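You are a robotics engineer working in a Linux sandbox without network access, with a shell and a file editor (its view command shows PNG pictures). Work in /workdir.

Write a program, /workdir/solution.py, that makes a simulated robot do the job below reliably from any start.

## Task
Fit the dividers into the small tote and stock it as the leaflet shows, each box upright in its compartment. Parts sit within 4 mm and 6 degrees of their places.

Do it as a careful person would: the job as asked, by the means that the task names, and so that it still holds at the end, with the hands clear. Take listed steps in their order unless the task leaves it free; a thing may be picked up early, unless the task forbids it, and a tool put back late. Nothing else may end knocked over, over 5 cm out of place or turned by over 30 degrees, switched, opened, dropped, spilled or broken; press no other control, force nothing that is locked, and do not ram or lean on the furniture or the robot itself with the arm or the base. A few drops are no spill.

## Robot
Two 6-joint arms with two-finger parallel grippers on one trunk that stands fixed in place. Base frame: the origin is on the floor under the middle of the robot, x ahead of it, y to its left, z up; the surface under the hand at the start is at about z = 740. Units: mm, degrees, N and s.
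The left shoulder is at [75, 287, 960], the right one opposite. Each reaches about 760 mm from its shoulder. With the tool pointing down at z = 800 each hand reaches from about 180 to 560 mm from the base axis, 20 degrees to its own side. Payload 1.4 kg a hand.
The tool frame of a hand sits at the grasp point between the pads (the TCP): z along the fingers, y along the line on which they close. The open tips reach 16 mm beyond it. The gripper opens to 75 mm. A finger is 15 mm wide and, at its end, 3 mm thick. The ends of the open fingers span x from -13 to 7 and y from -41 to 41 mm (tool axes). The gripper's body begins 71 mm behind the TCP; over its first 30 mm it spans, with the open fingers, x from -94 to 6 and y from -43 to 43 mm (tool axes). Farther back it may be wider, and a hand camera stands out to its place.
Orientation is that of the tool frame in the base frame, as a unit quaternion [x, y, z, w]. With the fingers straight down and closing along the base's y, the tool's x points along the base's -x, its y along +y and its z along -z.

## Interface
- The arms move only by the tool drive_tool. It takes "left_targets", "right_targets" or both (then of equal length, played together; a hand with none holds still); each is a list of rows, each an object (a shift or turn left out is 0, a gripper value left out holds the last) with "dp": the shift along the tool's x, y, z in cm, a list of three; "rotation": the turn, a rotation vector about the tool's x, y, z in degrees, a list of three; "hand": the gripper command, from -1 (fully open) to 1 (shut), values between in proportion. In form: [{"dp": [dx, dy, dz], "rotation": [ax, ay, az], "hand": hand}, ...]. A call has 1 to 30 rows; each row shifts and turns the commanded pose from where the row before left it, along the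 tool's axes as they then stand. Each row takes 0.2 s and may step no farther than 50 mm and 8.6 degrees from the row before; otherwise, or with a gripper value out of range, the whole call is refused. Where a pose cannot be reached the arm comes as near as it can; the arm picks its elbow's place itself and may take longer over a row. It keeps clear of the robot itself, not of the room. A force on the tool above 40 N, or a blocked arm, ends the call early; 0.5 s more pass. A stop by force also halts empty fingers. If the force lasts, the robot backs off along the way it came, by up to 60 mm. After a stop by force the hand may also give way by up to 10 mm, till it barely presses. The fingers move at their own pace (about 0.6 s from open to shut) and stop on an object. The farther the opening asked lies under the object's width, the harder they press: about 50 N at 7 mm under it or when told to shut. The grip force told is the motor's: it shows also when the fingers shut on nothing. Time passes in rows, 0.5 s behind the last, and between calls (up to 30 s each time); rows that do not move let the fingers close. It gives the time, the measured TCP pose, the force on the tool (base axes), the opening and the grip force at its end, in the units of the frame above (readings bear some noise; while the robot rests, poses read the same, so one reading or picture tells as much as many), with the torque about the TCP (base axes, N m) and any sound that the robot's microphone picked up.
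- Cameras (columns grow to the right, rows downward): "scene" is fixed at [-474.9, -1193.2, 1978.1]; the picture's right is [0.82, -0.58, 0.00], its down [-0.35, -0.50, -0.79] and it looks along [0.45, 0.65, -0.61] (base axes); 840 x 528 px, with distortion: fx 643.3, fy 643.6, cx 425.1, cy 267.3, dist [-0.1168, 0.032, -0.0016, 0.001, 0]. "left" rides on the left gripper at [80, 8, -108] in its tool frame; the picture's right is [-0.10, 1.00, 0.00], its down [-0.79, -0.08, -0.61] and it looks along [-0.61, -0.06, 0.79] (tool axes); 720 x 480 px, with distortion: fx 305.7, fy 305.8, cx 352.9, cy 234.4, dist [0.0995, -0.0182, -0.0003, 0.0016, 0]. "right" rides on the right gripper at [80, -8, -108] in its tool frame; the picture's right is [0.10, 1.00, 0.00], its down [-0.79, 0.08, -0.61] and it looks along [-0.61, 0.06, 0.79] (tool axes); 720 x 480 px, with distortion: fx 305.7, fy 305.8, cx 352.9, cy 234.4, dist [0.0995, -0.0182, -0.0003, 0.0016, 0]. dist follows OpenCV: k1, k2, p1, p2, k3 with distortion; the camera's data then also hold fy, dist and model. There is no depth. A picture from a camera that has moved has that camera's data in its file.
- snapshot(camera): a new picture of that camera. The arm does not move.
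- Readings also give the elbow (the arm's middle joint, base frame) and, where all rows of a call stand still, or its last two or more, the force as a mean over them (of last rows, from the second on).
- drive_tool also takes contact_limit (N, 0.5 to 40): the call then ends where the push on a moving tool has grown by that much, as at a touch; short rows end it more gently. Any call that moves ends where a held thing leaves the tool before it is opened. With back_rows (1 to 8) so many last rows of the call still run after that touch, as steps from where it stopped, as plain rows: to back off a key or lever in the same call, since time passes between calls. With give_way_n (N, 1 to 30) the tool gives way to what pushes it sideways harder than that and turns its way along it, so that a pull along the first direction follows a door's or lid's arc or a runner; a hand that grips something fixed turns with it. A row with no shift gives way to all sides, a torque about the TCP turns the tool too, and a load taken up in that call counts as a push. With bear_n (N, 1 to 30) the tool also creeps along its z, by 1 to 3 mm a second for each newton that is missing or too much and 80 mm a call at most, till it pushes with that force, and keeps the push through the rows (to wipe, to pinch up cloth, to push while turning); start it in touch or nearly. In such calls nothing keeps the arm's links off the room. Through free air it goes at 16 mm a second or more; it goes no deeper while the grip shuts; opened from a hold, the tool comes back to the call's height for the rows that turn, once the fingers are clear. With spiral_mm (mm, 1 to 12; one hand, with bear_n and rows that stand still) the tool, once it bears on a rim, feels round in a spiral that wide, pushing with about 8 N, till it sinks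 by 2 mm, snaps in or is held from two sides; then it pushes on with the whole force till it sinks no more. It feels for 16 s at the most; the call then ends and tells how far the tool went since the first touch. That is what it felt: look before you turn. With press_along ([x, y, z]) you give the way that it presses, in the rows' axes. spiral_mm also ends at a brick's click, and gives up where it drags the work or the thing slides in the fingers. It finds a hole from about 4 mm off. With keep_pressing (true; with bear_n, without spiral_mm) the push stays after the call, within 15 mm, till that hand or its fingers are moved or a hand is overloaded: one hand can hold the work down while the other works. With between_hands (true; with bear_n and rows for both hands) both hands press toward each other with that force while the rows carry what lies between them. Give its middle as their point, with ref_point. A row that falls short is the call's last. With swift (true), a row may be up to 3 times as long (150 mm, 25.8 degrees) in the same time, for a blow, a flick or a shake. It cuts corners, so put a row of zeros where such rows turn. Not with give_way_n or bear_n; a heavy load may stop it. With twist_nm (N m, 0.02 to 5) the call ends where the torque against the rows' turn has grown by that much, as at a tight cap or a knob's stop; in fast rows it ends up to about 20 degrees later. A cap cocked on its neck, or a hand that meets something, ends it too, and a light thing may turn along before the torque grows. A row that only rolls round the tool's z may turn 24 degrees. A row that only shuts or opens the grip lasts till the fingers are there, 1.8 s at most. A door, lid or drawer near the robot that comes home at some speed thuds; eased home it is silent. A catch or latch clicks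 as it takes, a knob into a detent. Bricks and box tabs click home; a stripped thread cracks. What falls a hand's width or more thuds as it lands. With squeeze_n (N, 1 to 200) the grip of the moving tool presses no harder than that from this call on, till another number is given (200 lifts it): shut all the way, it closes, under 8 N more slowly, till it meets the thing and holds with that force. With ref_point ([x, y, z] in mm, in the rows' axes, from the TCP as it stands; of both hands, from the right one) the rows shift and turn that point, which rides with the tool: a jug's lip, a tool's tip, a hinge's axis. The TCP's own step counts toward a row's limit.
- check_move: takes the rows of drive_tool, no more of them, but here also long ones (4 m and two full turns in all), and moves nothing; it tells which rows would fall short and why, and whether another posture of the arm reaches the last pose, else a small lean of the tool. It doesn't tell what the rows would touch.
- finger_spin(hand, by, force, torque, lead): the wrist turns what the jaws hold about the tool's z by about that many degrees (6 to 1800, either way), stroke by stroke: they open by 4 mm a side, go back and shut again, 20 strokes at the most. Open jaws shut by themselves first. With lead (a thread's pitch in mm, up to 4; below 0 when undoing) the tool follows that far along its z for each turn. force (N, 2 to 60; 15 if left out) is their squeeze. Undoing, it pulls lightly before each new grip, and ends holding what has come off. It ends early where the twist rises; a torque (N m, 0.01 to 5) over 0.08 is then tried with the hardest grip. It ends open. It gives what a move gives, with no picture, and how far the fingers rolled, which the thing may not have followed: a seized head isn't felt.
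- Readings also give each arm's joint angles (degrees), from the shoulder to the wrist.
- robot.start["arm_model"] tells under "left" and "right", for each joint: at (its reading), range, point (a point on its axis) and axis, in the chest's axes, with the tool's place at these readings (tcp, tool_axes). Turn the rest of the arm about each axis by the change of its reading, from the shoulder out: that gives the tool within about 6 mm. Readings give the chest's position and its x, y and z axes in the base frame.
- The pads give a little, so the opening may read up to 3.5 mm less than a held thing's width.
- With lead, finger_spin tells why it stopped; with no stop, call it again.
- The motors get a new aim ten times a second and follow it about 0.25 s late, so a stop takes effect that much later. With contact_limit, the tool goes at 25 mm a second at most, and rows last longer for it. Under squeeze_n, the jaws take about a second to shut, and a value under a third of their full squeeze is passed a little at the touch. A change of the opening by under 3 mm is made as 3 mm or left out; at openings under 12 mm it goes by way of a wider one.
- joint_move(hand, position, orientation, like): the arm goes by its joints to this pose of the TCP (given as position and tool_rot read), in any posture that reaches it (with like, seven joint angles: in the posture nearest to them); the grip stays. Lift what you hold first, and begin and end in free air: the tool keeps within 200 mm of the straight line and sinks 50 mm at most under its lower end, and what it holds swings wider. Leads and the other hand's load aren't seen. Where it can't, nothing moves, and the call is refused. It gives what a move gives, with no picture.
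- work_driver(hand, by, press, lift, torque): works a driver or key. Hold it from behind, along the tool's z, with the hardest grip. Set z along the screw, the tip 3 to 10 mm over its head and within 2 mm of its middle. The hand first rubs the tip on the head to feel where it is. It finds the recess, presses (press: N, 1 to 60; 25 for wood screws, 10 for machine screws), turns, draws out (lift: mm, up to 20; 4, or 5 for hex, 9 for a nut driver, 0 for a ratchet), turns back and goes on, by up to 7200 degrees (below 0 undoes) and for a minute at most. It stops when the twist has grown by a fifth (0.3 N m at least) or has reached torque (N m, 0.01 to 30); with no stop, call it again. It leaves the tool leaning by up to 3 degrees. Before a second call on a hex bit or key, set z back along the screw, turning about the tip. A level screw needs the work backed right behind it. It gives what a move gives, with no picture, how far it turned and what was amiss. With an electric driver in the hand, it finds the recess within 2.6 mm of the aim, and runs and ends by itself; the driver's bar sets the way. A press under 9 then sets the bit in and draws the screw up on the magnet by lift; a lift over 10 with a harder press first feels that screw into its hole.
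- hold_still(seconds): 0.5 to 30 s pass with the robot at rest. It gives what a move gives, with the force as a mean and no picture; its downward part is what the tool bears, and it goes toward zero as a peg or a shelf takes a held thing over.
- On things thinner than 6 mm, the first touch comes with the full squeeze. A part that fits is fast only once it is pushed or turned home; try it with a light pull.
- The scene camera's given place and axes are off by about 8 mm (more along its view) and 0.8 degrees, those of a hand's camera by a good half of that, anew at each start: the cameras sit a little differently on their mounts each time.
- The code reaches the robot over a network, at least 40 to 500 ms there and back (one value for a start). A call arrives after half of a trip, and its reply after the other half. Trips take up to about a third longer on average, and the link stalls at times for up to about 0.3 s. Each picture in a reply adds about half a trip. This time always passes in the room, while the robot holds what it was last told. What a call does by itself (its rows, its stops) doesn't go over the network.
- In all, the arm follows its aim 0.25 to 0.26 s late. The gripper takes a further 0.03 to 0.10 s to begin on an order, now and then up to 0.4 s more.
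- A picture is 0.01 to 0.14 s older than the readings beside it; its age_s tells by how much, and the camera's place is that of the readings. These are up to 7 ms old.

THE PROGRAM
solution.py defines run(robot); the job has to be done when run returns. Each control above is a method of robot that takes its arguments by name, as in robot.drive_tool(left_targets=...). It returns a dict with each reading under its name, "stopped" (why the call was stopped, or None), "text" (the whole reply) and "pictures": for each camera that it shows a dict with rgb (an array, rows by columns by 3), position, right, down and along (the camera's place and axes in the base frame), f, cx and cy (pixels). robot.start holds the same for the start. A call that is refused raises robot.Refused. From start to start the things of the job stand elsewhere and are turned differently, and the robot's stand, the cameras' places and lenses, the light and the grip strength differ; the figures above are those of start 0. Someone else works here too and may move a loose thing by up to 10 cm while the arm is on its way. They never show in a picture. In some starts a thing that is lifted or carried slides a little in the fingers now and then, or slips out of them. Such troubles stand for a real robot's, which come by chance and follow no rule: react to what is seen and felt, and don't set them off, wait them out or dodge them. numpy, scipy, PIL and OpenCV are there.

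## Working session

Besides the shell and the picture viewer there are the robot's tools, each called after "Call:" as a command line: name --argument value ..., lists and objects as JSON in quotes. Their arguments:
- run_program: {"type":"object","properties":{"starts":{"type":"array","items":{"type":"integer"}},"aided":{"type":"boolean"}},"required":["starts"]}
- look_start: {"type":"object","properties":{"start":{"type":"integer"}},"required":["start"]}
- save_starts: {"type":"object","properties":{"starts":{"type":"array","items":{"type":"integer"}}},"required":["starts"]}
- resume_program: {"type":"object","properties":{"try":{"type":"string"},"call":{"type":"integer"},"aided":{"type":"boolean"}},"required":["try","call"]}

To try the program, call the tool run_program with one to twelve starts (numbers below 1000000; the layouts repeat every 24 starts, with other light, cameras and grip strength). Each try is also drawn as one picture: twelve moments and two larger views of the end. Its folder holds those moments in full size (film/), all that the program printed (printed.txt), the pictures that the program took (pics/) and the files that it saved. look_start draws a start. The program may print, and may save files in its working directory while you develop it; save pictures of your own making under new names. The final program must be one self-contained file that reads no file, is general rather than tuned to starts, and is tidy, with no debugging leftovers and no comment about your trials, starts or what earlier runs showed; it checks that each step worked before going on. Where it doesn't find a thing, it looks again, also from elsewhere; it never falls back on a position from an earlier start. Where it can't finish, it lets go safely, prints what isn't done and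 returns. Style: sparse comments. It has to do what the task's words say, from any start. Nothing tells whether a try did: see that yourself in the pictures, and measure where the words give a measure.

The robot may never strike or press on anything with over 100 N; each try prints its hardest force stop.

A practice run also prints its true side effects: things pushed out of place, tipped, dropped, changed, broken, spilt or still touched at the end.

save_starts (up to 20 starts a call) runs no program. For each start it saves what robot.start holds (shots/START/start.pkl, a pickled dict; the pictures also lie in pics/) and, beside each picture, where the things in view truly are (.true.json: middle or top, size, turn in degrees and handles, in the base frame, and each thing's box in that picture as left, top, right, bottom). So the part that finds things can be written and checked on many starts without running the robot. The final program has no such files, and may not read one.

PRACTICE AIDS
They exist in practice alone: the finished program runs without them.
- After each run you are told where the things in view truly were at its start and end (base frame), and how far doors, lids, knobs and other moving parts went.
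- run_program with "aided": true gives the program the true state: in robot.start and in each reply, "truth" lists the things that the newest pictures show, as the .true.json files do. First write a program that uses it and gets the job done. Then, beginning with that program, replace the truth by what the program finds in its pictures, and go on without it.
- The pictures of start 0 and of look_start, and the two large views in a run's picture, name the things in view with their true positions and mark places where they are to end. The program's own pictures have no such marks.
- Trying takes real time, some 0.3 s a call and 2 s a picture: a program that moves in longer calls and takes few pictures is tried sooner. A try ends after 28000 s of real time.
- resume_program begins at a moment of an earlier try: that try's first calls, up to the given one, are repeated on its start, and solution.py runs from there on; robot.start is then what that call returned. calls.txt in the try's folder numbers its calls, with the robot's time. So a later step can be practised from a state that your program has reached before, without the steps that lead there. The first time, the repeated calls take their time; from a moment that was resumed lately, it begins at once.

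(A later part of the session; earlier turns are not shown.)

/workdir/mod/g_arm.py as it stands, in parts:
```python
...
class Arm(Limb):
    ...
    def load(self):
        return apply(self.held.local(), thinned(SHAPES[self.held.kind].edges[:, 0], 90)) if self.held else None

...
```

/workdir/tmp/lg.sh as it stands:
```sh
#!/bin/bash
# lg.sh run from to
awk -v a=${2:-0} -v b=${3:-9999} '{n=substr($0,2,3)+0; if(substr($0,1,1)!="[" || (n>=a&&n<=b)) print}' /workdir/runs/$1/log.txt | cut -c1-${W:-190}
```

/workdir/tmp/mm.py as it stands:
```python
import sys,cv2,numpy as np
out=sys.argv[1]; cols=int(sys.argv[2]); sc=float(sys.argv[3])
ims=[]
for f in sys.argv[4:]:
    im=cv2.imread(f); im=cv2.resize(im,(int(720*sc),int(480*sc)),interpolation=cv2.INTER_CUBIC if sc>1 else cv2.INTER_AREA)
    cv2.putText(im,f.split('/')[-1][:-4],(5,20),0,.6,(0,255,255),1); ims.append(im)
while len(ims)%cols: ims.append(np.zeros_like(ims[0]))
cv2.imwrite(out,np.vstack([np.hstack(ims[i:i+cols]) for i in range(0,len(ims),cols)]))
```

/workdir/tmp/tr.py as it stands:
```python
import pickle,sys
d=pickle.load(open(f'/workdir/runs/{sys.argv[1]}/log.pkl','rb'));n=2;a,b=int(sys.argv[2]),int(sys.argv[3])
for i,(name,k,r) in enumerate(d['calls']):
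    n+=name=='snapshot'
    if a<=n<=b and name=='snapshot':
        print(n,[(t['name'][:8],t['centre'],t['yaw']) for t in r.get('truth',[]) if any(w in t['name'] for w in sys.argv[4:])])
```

```bash
cd /workdir && W=150 tmp/lg.sh 016_start9 66 104 | grep -v " top " | grep -v "review.*False" | head -90
```

```text
[ 66]   see r 0.7 lon0.97 lon0.99 lea1.00 tot0.70
[ 67]   see l 0.5 gre0.81 ora0.81 blu1.00 lon0.98 lon0.96 lea1.00 pur0.80 pur0.78 blu0.78 red0.83 sho0.85 sho0.92 sho0.62 tot0.98 pin0.69
[ 67] SEATED [ 0.85  0.03 -0.2   0.85 -0.57 -0.27]
[ 67] DRAG short left 4.69 [ -2.     0.    23.81   0.   170.     0.  ] [528.68 190.33 776.01]
[ 68]   see l 0.5 blu0.97 lon1.00 lea1.00 sho0.72 sho0.92 sho0.83 tot0.93
[ 68]         review leaflet 0.54 0.16 57 1.0 1.0 [-0.4 -1.5  0.   0.   0.  -0.2] True
[ 69]   see l 1.5 blu0.99 lon1.00 lea1.00 sho0.65 sho0.91 sho0.80 tot1.00
[ 70]   see l 2.4 blu0.95 lea0.97 sho0.62 sho0.87 sho0.80
[ 70] steer 0.86 [ 0.4  -1.56  0.85  0.07  0.08 -0.18]
[ 70] grip 2.1
[ 70] dragged [20.47 -5.41  0.    0.    0.   21.22] [21.09 -6.24  0.   -0.    0.   21.88]
[ 71]   see l 0.8 ora0.69 blu0.98 lon1.00 lea0.98 sho0.67 sho0.86 sho0.72 tot0.97 pin0.92
[ 71]         review pink 0.75 0.18 40 0.92 0.89 [1.7 1.5 0.  0.  0.  0.5] True
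[ 71] MOVE short left 26.15 [-51.    0.   22.1   0.  129.    0. ] [567.63 212.47 776.01   0.    -0.01 -62.03] [ 503.74 -189.08  774.08] True
[ 72]   see l 0.9 gre0.87 ora0.73 blu0.97 lon0.98 lon1.00 lea0.95 pur0.47 sho0.95 sho0.89 sho0.89 tot0.92 pin0.74
[ 73]   see l 1.2 gre0.74 blu0.75 lon0.86 lon0.96 lea1.00 pur0.64 sho0.82 sho0.83 sho0.83 tot0.53
[ 74]   see l 0.3 blu0.71 lea1.00 sho0.83 sho0.70 sho0.67
[ 74] steer 0.3 [-0.63 -0.54  0.69  0.23 -0.06 -0.02]
[ 74] grip 2.1
[ 75]   see l 1.2 gre0.84 ora0.77 blu1.00 lon0.94 lon1.00 lea0.79 pur0.76 sho*0.46 sho0.83 sho0.91 tot0.88 pin0.89
[ 75] hold 2.1 [-50.06  -0.    22.16   0.   128.94  -0.  ]
[ 76]   see l 1.5 gre0.88 ora0.80 blu1.00 lon0.99 lon1.00 lea0.79 pur0.78 sho*0.44 sho0.86 sho0.90 tot0.90 pin0.92
[ 76] hold 2.1 [-50.06  -0.    22.16   0.   128.94  -0.  ]
[ 77]   see l 1.1 gre0.88 ora0.77 blu1.00 lon0.99 lon1.00 lea0.80 pur0.78 sho*0.49 sho0.86 sho0.88 tot0.90 pin0.89
[ 77] hold 2.1 [-50.06  -0.    22.16   0.   128.94  -0.  ]
[ 77] RETRY the short divider has slipped
[ 78]   see l 2.2 gre0.89 ora0.78 blu1.00 lon0.98 lon1.00 lea0.84 pur0.78 sho*0.58 sho0.86 sho0.85 tot0.88 pin0.86
[ 78] hold 2.1 [-45.91  -0.33  19.73  -0.04 129.66   0.15]
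[ 78] HANDOVER [ 35.8   -7.9  126.19  35.67  66.77 -34.22] [  58.     -0.     23.99 -173.87    0.     46.59]
[ 79]   see l 0.8 gre0.74 ora0.93 lon0.93 lon0.94 lea0.82 pur0.84 blu0.82 sho*0.44 tot0.98
[ 79] hold 2.1 [-45.83  -0.35  19.77  -0.03 129.66   0.16]
[ 80]   see l 1.1 gre0.80 ora0.87 lon0.90 lon0.94 lea0.85 pur0.84 blu0.78 sho*0.44 tot0.99
[ 80] hold 2.1 [-45.81  -0.35  19.76  -0.02 129.66   0.16]
[ 81]   see l 0.9 gre0.75 ora0.90 lon0.95 lon0.96 lea0.90 pur0.81 blu0.78 sho*0.51 tot0.99
[ 81] hold 2.1 [-45.8   -0.35  19.76  -0.02 129.66   0.16]
[ 81] RETRY the short divider has slipped
[ 82]   see l 0.9 gre0.75 ora0.86 lon0.95 lon0.93 lea1.00 pur0.87 blu0.73 sho*0.45 tot0.99 pin0.00
[ 82] hold 2.1 [-49.88  -1.    13.26  -0.59 124.6    0.13]
[ 83]   see l 1.0 gre0.82 ora0.90 lon0.86 lon0.90 lea1.00 pur0.84 blu0.78 sho*0.53 tot0.99 pin1.00
[ 83] hold 2.1 [-38.3   -0.73  11.97  -0.75 125.76  -0.47]
[ 84]   see l 1.1 gre0.77 ora0.87 lon0.90 lon0.92 lea0.97 pur0.83 blu0.78 sho*0.44 tot0.99 pin0.92
[ 84] hold 2.1 [-39.06  -0.83  10.47  -0.91 125.26  -0.57]
[ 84] RETRY the short divider has slipped
[ 84] MISHAP the short divider has slipped
[ 85]   see l 1.0 gre0.77 ora0.90 lon0.90 lon0.96 lea1.00 pur0.81 blu0.74 sho*0.45 tot1.00 pin0.85
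[ 85] hold 2.1 [-39.06  -0.83  10.47  -0.91 125.26  -0.57]
[ 86]   see l 0.9 gre0.85 ora0.87 lon0.93 lon0.94 lea1.00 pur0.80 blu0.74 sho*0.42 tot0.99 pin0.69
[ 86] hold 2.1 [-39.06  -0.83  10.47  -0.91 125.26  -0.57]
[ 87]   see l 1.3 gre0.77 ora0.87 lon0.93 lon0.94 lea1.00 pur0.86 blu0.70 sho*0.42 tot0.99 pin0.85
[ 87] hold 2.1 [-39.06  -0.83  10.47  -0.91 125.26  -0.57]
[ 87] RETRY the short divider has slipped
[ 88]   see l 1.1 gre0.82 ora0.90 lon0.94 lon0.94 lea1.00 pur0.81 blu0.70 sho*0.51 tot0.99 pin0.69
[ 88] hold 2.1 [-39.8   -0.92   9.01  -1.11 124.21  -0.67]
[ 89]   see l 0.8 gre0.77 ora0.90 lon0.94 lon0.94 lea1.00 pur0.78 blu0.74 sho*0.45 tot0.99 pin0.54
[ 89] hold 2.1 [-39.8   -0.92   9.01  -1.11 124.21  -0.67]
[ 90]   see l 1.9 gre0.78 ora0.90 lon0.90 lon0.89 lea1.00 pur0.83 blu0.78 sho*0.40 tot0.99 pin0.62
[ 90] hold 2.1 [-39.8   -0.92   9.01  -1.11 124.21  -0.67]
[ 90] RETRY the short divider has slipped
[ 91]   see l 1.5 gre0.80 ora0.92 lon0.94 lon0.94 lea1.00 pur0.84 blu0.74 sho*0.42 tot0.99 pin1.00
[ 91] hold 2.1 [-39.8   -0.92   9.01  -1.11 124.21  -0.67]
[ 92]   see l 1.1 gre0.83 ora0.92 lon0.80 lon0.88 lea1.00 pur0.83 blu0.78 sho*0.47 tot0.99 pin0.85
[ 92] hold 2.1 [-40.61  -1.31   7.67  -1.02 123.5   -0.3 ]
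[ 93]   see l 0.9 gre0.78 ora0.92 lon0.87 lon0.90 lea1.00 pur0.86 blu0.74 sho*0.40 tot0.99 pin1.00
[ 93] hold 2.1 [-40.61  -1.31   7.67  -1.02 123.5   -0.3 ]
[ 93] RETRY the short divider has slipped
[ 93] MISHAP the short divider has slipped
[ 94]   see l 1.8 gre0.78 ora1.00 lon0.87 lon0.93 lea1.00 pur0.84 blu0.73 sho*0.36 tot0.99 pin0.93
[ 94] hold 2.1 [-40.61  -1.31   7.67  -1.02 123.5   -0.3 ]
[ 95]   see l 1.1 gre0.77 ora0.96 lon0.88 lon0.92 lea1.00 pur0.86 blu0.74 sho*0.72 tot0.98 pin0.57
[ 95] hold 2.1 [-59.22   2.22  30.13  -2.26 117.51  -0.83]
[ 95] HANDOVER [ 46.64   3.12 138.81 -22.48  52.87 -21.9 ] [   9.     -0.     23.59 -170.7     0.     57.11]
[ 96]   see l 0.8 gre0.91 gre0.85 ora0.82 ora0.88 pur0.80 pur0.78 blu0.77 red0.75 sho*0.84 tot1.00 pin0.97
[ 96] hold 2.1 [-56.72   1.96  29.85  -2.3  117.07  -0.56]
[ 97]   see r 1.0 blu0.91 red1.00 lon0.96 lon0.98 lea1.00 sho*0.78 sho0.84 sho0.93 tot1.00
[ 97]         review short 0.43 0.2 82 0.78 0.79 [ 11.1   1.9   2.5  -2.2 -20.2   1.4] True
[ 97] RETRY the short divider is not where it was
[ 98]   see l 0.8 gre0.83 gre0.80 ora0.80 ora0.91 pur0.78 pur0.77 blu0.82 red0.81 sho*0.74 tot1.00 pin0.98
[ 98] hold 2.1 [-58.71   0.45  38.92   0.71 131.02   1.02]
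[ 98] HANDOVER [ 46.7    3.73 111.57  44.93  58.33 -59.63] [  58.     -0.     24.15 -177.27    0.     31.26]
[ 99]   see l 0.9 gre0.81 gre0.74 ora0.83 ora0.92 lon0.97 blu0.90 red0.55 sho*0.63 tot1.00 pin0.90
[ 99] hold 2.1 [-58.62   0.45  37.32   0.73 131.46   1.  ]
[100]   see r 1.5 blu0.82 red0.90 lon0.94 lon0.95 lea1.00 sho*0.85 sho0.91 sho0.99 tot1.00
[100]         review tote 0.61 0.3 183 1.0 1.0 [-2.5 -0.3  0.   0.   0.  -0.4] True
[101]   see r 0.4 blu0.98 red0.87 lon0.98 lon0.91 lea1.00 sho*0.84 sho0.90 sho1.00 tot1.00
[101] RETRY the short divider is not where it was
[102]   see l 0.9 gre0.78 gre0.78 ora0.84 ora0.98 lon0.92 blu0.88 red0.55 sho*0.70 tot0.66 pin0.90
[102]         review long 0.36 0.35 58 0.92 0.95 [ 0.  -0.4  1.9 -0.6  0.3  0.1] True
[102] hold 2.1 [-50.83   0.16  24.57   0.17 130.85   0.09]
[102] HANDOVER [ 20.68 -20.58 148.5   17.21  49.53 -39.04] [  58.     -0.     23.99 -173.87    0.     46.59]
[103]   see l 1.3 gre0.58 gre0.86 ora0.79 lon0.89 lon0.90 lea1.00 pur0.82 blu0.68 sho*0.57 tot0.95 pin0.80
```

```bash
cd /workdir && python tmp/mm.py tmp/a.png 2 1.25 runs/016_start9/v0{75,79,97}.jpg runs/016_start12/v021.jpg; W=150 tmp/lg.sh 016_start12 12 34 | grep -v " top " | grep -v "review.*False" | head -70
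```

```text
[ 12]   see l 0.7 pur0.97 gre0.95 ora1.00 red0.89 tot1.00 lon0.91 ora0.96 pur0.89 blu0.93 gre0.90 pin0.98 lon0.96
[ 13]   see l 0.6 pur0.97 gre0.94 ora0.96 red0.93 tot1.00 lon0.86 ora0.99 pur0.81 blu0.74 gre0.87 pin0.94 lon0.92
[ 14]   see l 0.9 pur1.00 gre0.95 ora1.00 tot0.98 lon0.74 ora0.98 gre1.00 pin0.96 lon0.86
[ 14] steer 0.35 [-0.47  0.62  0.11  0.05 -0.06  0.11]
[ 14] grip 2.2
[ 15]   see l 0.6 gre1.00 ora1.00 red0.72 tot0.96 lon0.90 ora0.96 pur0.79 blu0.97 gre0.86 pin0.96 lon*0.86
[ 15] hold 2.2 [-37.49   0.3   23.74  -0.22 136.17  -0.35]
[ 16]   see l 1.3 pur0.96 gre0.98 red0.98 tot0.88 lon0.79 ora0.95 pur0.89 blu0.94 lea0.92 lon*1.00
[ 16]         review purple 0.62 0.25 74 0.89 0.8 [-2.1  3.1  0.   0.   0.   1. ] True
[ 16] hold 2.2 [-37.52   0.34  23.53  -0.32 136.09  -0.2 ]
[ 16] watch 0.54 [1 1 1 1 1 1 1 1 1 1]
[ 17]   see r 2.2 gre0.97 ora0.89 tot0.89 lon0.96 ora0.90 sho1.00 sho0.86 sho0.92 pur0.79 blu0.82 gre0.81 pin0.78 lea0.42 red1.00 lon*0.96
[ 17]         review long 0.18 0.13 170 0.96 0.92 [ 2.2  2.7 15.2  2.1 -1.   0.4] True
[ 17] hold 2.2 [-39.6   -1.71   9.09  -0.82 137.1   -2.91]
[ 18]   see r 3.5 gre0.95 ora0.89 tot0.84 lon0.96 ora0.96 sho0.95 sho0.85 sho0.93 pur0.80 blu0.88 gre0.83 pin0.81 lea0.43 red1.00 lon*0.83
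[ 18]         review long 0.54 0.04 161 0.83 0.83 [-7.4  0.7 -2.4 -1.7  1.6  1.6] True
[ 19]   see l 4.4 pur0.00 gre0.00 red0.00 tot0.78 lon0.00 ora0.00 pur0.21 blu0.00 lea0.90 lon*0.81
[ 19]         review tote 0.19 0.17 113 0.78 0.7 [-8.8  7.3  0.   0.   0.  -1.7] True
[ 19]         review leaflet 0.12 0.0 72 0.9 0.75 [-4.5 -7.7  0.   0.   0.   0.5] True
[ 19]         review long 0.38 0.38 37 0.81 0.8 [-0.2  1.   3.1  2.1 21.6 -2. ] True
[ 19] steer 24.53 [-13.48   8.26  -0.79  -0.89  24.02  -1.  ]
[ 20]   see r 3.0 ora0.87 tot0.88 ora0.94 sho1.00 sho0.87 sho0.99 pur0.82 blu0.82 gre0.83 pin0.78 lea0.42 red0.98 lon*0.96 gre0.95 lon0.97
[ 20]         review tote 0.2 0.15 172 0.88 0.78 [ 9.1 -6.9  0.   0.   0.   1.5] True
[ 20]         review long 0.14 0.14 133 0.96 0.95 [  9.2  -0.   -6.1  -0.1 -22.1  -0. ] True
[ 21]   see l 0.3 
[ 21] steer 25.77 [ 22.8  -11.29  18.47   2.51 -21.49   0.42]
[ 21] ends (78, 7, -2) [-25.59 -11.57 -64.42   0.03 -17.04  41.82]
[ 21] RETRY the long divider does not go into its slots
[ 22]   see l 2.2 ora1.00 red0.69 tot0.57 ora0.45 pur0.73 blu0.32 pin0.83 lea0.80 lon*0.03 pur0.96 gre1.00 lon1.00
[ 22] hold 2.2 [-36.43  -4.67  18.48  -1.16 135.1   -1.98]
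[ 23]   see l 2.3 ora0.97 red0.69 tot0.62 ora0.45 pur0.72 pin0.90 lea0.82 lon*0.81 pur0.98 gre1.00 lon1.00
[ 23]         forget blue [ 385. -463.  788.] 0.33
[ 23] hold 2.2 [-43.64  -1.62   2.5   -0.25 135.37  -0.5 ]
[ 23] HANDOVER [ 51.13   1.27 139.67 -32.51  84.04 -30.02] [  60.      0.     23.99   -0.   -150.     -0.  ]
[ 24]   see l 1.8 ora1.00 red0.68 tot0.96 ora0.02 pur0.79 pin0.95 lea0.76 lon*0.81 pur0.92 gre0.98 lon1.00 blu1.00
[ 24]         try blue [ 326.   53.  853.   -7. -157.  -56.] 0.27 0.31 30.0 0.33
[ 24]         try blue [ 381. -517.  802.   -3. -116. -113.] 0.85 0.6 89.0 0.86
[ 24]         new blue [ 381. -517.  802.] 0.85 0.6 89.0 0.9 1.01 True
[ 24] hold 2.2 [-43.68  -1.57   2.48  -0.28 135.64  -0.44]
[ 25]   see r 1.2 ora0.71 red0.83 tot0.88 ora0.67 sho0.93 sho0.82 pin0.62 lea0.81 lon*0.95 pur0.80 gre0.94 lon0.96
[ 26]   see r 2.5 ora0.77 tot0.90 ora0.86 sho0.94 sho0.84 lea0.89 lon*0.22 pur0.82 gre0.94 lon0.96
[ 26]         review orange 0.61 0.5 33 0.86 0.8 [ 3.5 -3.9  0.   0.   0.  -6.8] True
[ 27]   see r 1.1 ora0.73 ora0.74 sho0.94 sho0.87 lea0.86 lon*0.86 pur0.68 gre0.93 lon0.98 tot0.89
[ 27]         review long 0.13 0.13 87 0.86 0.85 [ -1.3  -0.6 -14.7  -0.9   0.9  -0.3] True
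[ 27] RETRY the long divider is not where it was
[ 28]   see l 1.5 ora0.98 red0.78 pur0.84 pin0.94 lea0.80 lon*1.00 pur0.91 gre0.95 lon1.00 blu0.65 tot1.00
[ 28] hold 2.2 [-38.61  -0.73  23.1   -0.62 134.56  -0.34]
[ 28] HANDOVER [ 50.27   9.81 119.64  -2.89  95.7  -24.47] [  60.      0.     23.99   -0.   -150.     -0.  ]
[ 29]   see l 3.2 red0.79 ora0.99 pur0.77 pin0.92 lea0.93 lon*1.00 pur0.95 gre0.98 lon1.00 gre0.86 blu0.76 tot0.94
[ 29]         review orange 0.55 0.52 114 0.99 0.98 [-3.6  3.2  0.   0.   0.   6.6] True
[ 29]         review leaflet 0.67 0.13 75 0.93 0.9 [-4.5  5.4  0.   0.   0.  -0.2] True
[ 29]         review blue 0.48 0.43 118 0.76 0.6 [ -7.   -2.6   2.9  -9.    3.3 -12.7] True
[ 29] hold 2.2 [-38.73  -0.74  23.28  -0.57 134.48  -0.27]
[ 30]   see r 2.1 ora0.81 sho0.92 sho0.84 sho0.92 lea0.15 red0.95 lon*0.97 lon0.91 tot0.97
[ 31]   see r 1.8 ora0.79 sho0.92 sho0.84 sho0.91 lea0.19 red0.95 lon*0.93 lon0.91 tot0.97
[ 32]   see r 2.2 ora0.64 sho0.93 sho0.88 sho0.89 lea0.08 red0.96 lon*0.95 lon0.88 tot0.97
[ 32] steer 0.5 [-1.51  0.51  1.13 -0.07  0.06 -0.07]
[ 32] grip 2.2
[ 33]   see r 1.6 ora0.64 sho0.93 sho0.86 sho0.86 red0.85 lon*0.92 lon0.84 tot0.95 lea0.08
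[ 33] hold 2.2 [  60.73   -0.13   22.33   -0.08 -149.97   -0.42]
[ 33] HANDOVER [ 31.4   -2.94 109.1   34.29  70.25  91.42] [-80.     0.    23.59   0.   143.     0.  ]
[ 34]   see r 1.8 blu0.90 ora0.75 sho0.99 sho0.91 sho0.97 red0.80 lon*0.96 lon0.95 tot0.98 lea0.04
[ 34] hold 2.2 [  60.8    -0.11   21.95   -0.04 -149.78   -0.47]
```

View /workdir/tmp/a.png

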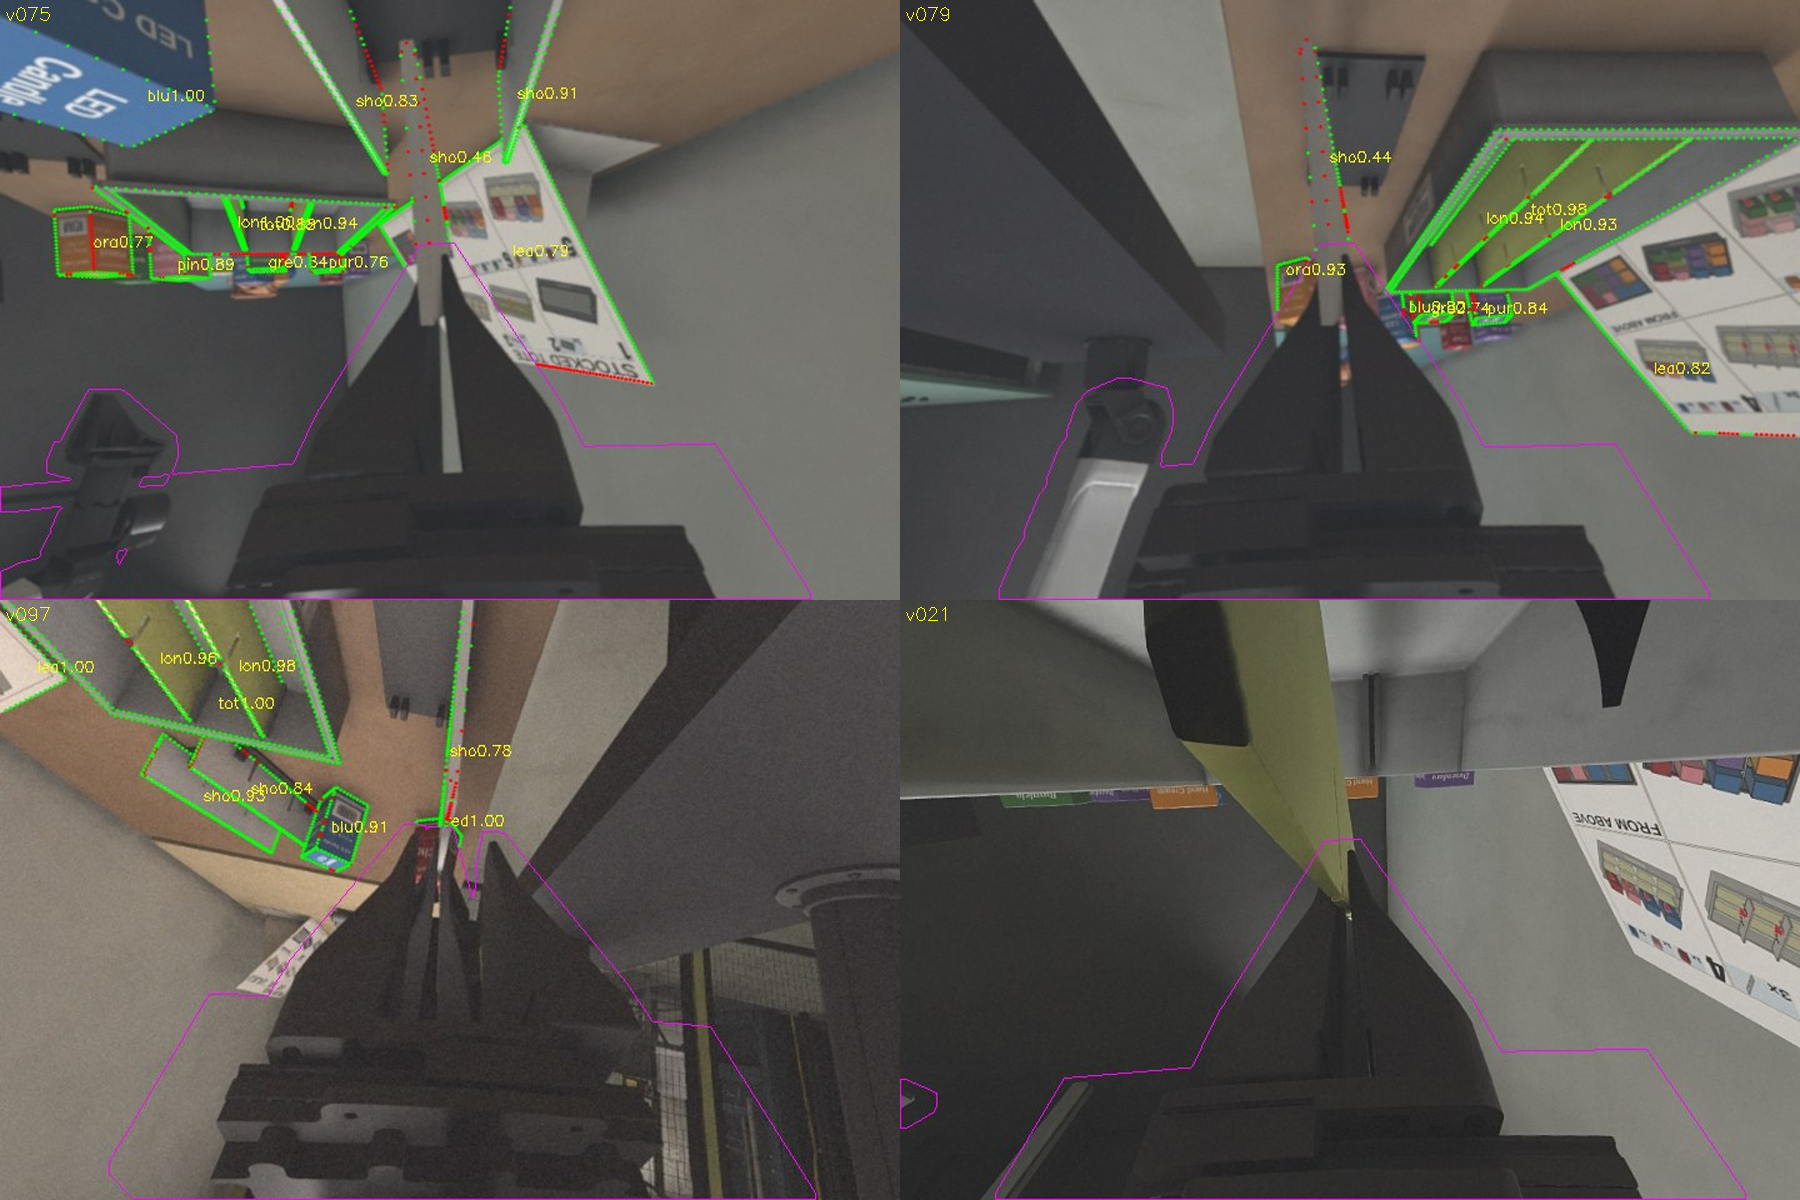

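```bash
cd /workdir && cat > tmp/c2.py <<'EOF'
import sys,pickle,numpy as np
np.set_printoptions(precision=1,suppress=True,linewidth=200)
d=pickle.load(open(f'/workdir/runs/{sys.argv[1]}/log.pkl','rb'));a,b=map(int,sys.argv[2:4]);n=2
for name,k,r in d['calls']:
    if name=='snapshot': n+=1
    if a<=n<=b:
        if name=='snapshot': print(n,'snap',k['camera'],np.array(r['pictures'][k['camera']]['position']),r['pictures'][k['camera']].get('age_s'))
        else: print(n,name[:5],k.get('hand') or [(x[0],len(v)) for x,v in k.items() if 'targets' in x],r['time'],'L',np.array(r['left_position']),'R',np.array(r['right_position']),r['stopped'] or '')
EOF
python tmp/c2.py 016_start12 14 21; grep -E "^\[ *[0-9]\]|^\[ 1[01]\]" runs/016_start12/log.txt | grep "see\|MOVE" | cut -c1-150
```

```text
14 snap left [279.7  30.  830.4] 0.035
14 drive [('l', 2)] 92.2 L [ 269.6 -103.4  820.1] R [ 258.5 -437.8 1021.4] 
14 drive [('l', 8)] 94.6 L [269.4 -98.4 920.7] R [ 258.5 -437.8 1021.4] 
15 snap left [279.4  34.9 932.6] 0.035
15 drive [('l', 12)] 99.0 L [553.7 -66.9 903. ] R [ 258.4 -437.9 1021.4] 
16 snap left [544.3  68.2 908. ] 0.05
16 drive [('r', 24)] 106.3 L [555.3 -67.7 905.4] R [341.6 -65.2 951. ] 
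17 snap right [ 271.6  -60.3 1064.2] 0.027
17 drive [('l', 11)] 112.0 L [561.1 -68.2 884.5] R [341.2 -64.9 950.6] 
17 drive [('l', 8)] 114.4 L [562.9 -68.7 885.2] R [341.1 -64.9 950.5] 
17 drive [('l', 8)] 116.9 L [561.  -69.2 883.7] R [341.4 -64.9 950.3] 
18 snap right [ 271.2  -60.  1063.8] 0.039
19 snap left [555.8  64.8 892.2] 0.055
19 drive [('l', 11)] 126.0 L [547.5 -61.3 869.4] R [341.1 -64.8 950. ] 
19 drive [('l', 8)] 128.4 L [539.8 -63.8 864.3] R [341.  -64.8 949.9] 
20 snap right [ 270.7  -60.  1063.3] 0.046
21 snap left [541.9  62.6 821.1] 0.047
21 drive [('l', 7)] 133.4 L [539.7 -63.4 958.3] R [340.8 -64.8 949.9] 
[  1]   see r 5.0 pur1.00 gre1.00 ora1.00 red1.00 tot1.00
[  2]   see l 3.0 ora0.75 tot0.96 blu1.00 lon1.00
[  3]   see r 4.0 gre1.00 ora0.90 tot1.00 blu0.77 lon0.91 ora1.00 sho1.00 sho1.00 sho1.00
[  4]   see r 3.6 pur0.87 gre0.91 ora0.82 red0.72 tot0.88 ora0.98 pur1.00 blu1.00 gre1.00 pin1.00 lea1.00
[  5]   see r 1.2 gre0.96 ora0.85 tot0.97 blu1.00 lon0.98 ora0.92 sho0.93 sho0.92 blu0.91 gre0.00 red1.00
[  6]   see r 0.5 pur0.75 ora0.70 red0.93 ora0.96 blu0.90 gre0.98
[  7]   see l 1.3 sho1.00 lea0.00
[  8]   see l 1.4 tot0.91 blu0.93 lon0.84 sho0.99 sho0.89 sho0.95 lea0.18 red0.98
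[  9]   see l 1.4 tot0.99 blu0.97 lon0.90 sho0.97 sho1.00 lea0.58 red0.96
[ 10]   see l 0.3 sho0.97 sho0.90
[ 11]   see l 1.2 pur1.00 gre0.95 ora0.97 red0.56 tot0.96 blu0.91 lon0.95 ora0.96 pur0.84 blu0.95 gre0.89 pin0.99 lon1.00
[ 11] MOVE long left 16.06 [-38.     0.    22.96   0.   136.     0.  ] [ 271.99 -121.5   776.     -0.     -0.    -87.71] [556.86 -92.05 774.07] False
```

```bash
cd /workdir && python tmp/tr.py 016_start12 14 28 long | cut -c1-200; python tmp/mm.py tmp/a.png 2 1.25 runs/016_start12/v0{16,17,18,19}.jpg
```

```text
14 [('long div', [283.0, -121.0, 776.0], -89.0), ('long div', [327.0, -120.0, 776.0], -89.0)]
15 [('long div', [282.0, -117.0, 876.0], -89.0), ('long div', [327.0, -120.0, 776.0], -89.0)]
16 [('long div', [554.0, -89.0, 852.0], -82.0), ('long div', [327.0, -120.0, 776.0], -89.0)]
17 [('long div', [559.0, -92.0, 863.0], -82.0), ('long div', [327.0, -120.0, 776.0], -89.0)]
18 [('long div', [565.0, -92.0, 842.0], -82.0), ('long div', [327.0, -120.0, 776.0], -89.0)]
19 [('long div', [565.0, -92.0, 842.0], -82.0), ('long div', [327.0, -120.0, 776.0], -89.0)]
20 [('long div', [554.0, -100.0, 836.0], -83.0), ('long div', [327.0, -120.0, 776.0], -89.0)]
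21 [('long div', [554.0, -100.0, 836.0], -83.0), ('long div', [327.0, -120.0, 776.0], -89.0)]
22 [('long div', [554.0, -100.0, 929.0], -83.0), ('long div', [327.0, -120.0, 776.0], -89.0)]
23 [('long div', [554.0, -100.0, 929.0], -83.0), ('long div', [327.0, -120.0, 776.0], -89.0)]
24 [('long div', [377.0, -67.0, 912.0], -75.0), ('long div', [327.0, -120.0, 776.0], -89.0)]
25 [('long div', [377.0, -67.0, 911.0], -75.0), ('long div', [327.0, -120.0, 776.0], -89.0)]
26 [('long div', [376.0, -67.0, 911.0], -75.0), ('long div', [327.0, -120.0, 776.0], -89.0)]
27 [('long div', [376.0, -67.0, 911.0], -75.0), ('long div', [327.0, -120.0, 776.0], -89.0)]
28 [('long div', [376.0, -67.0, 910.0], -75.0), ('long div', [327.0, -120.0, 776.0], -89.0)]
```

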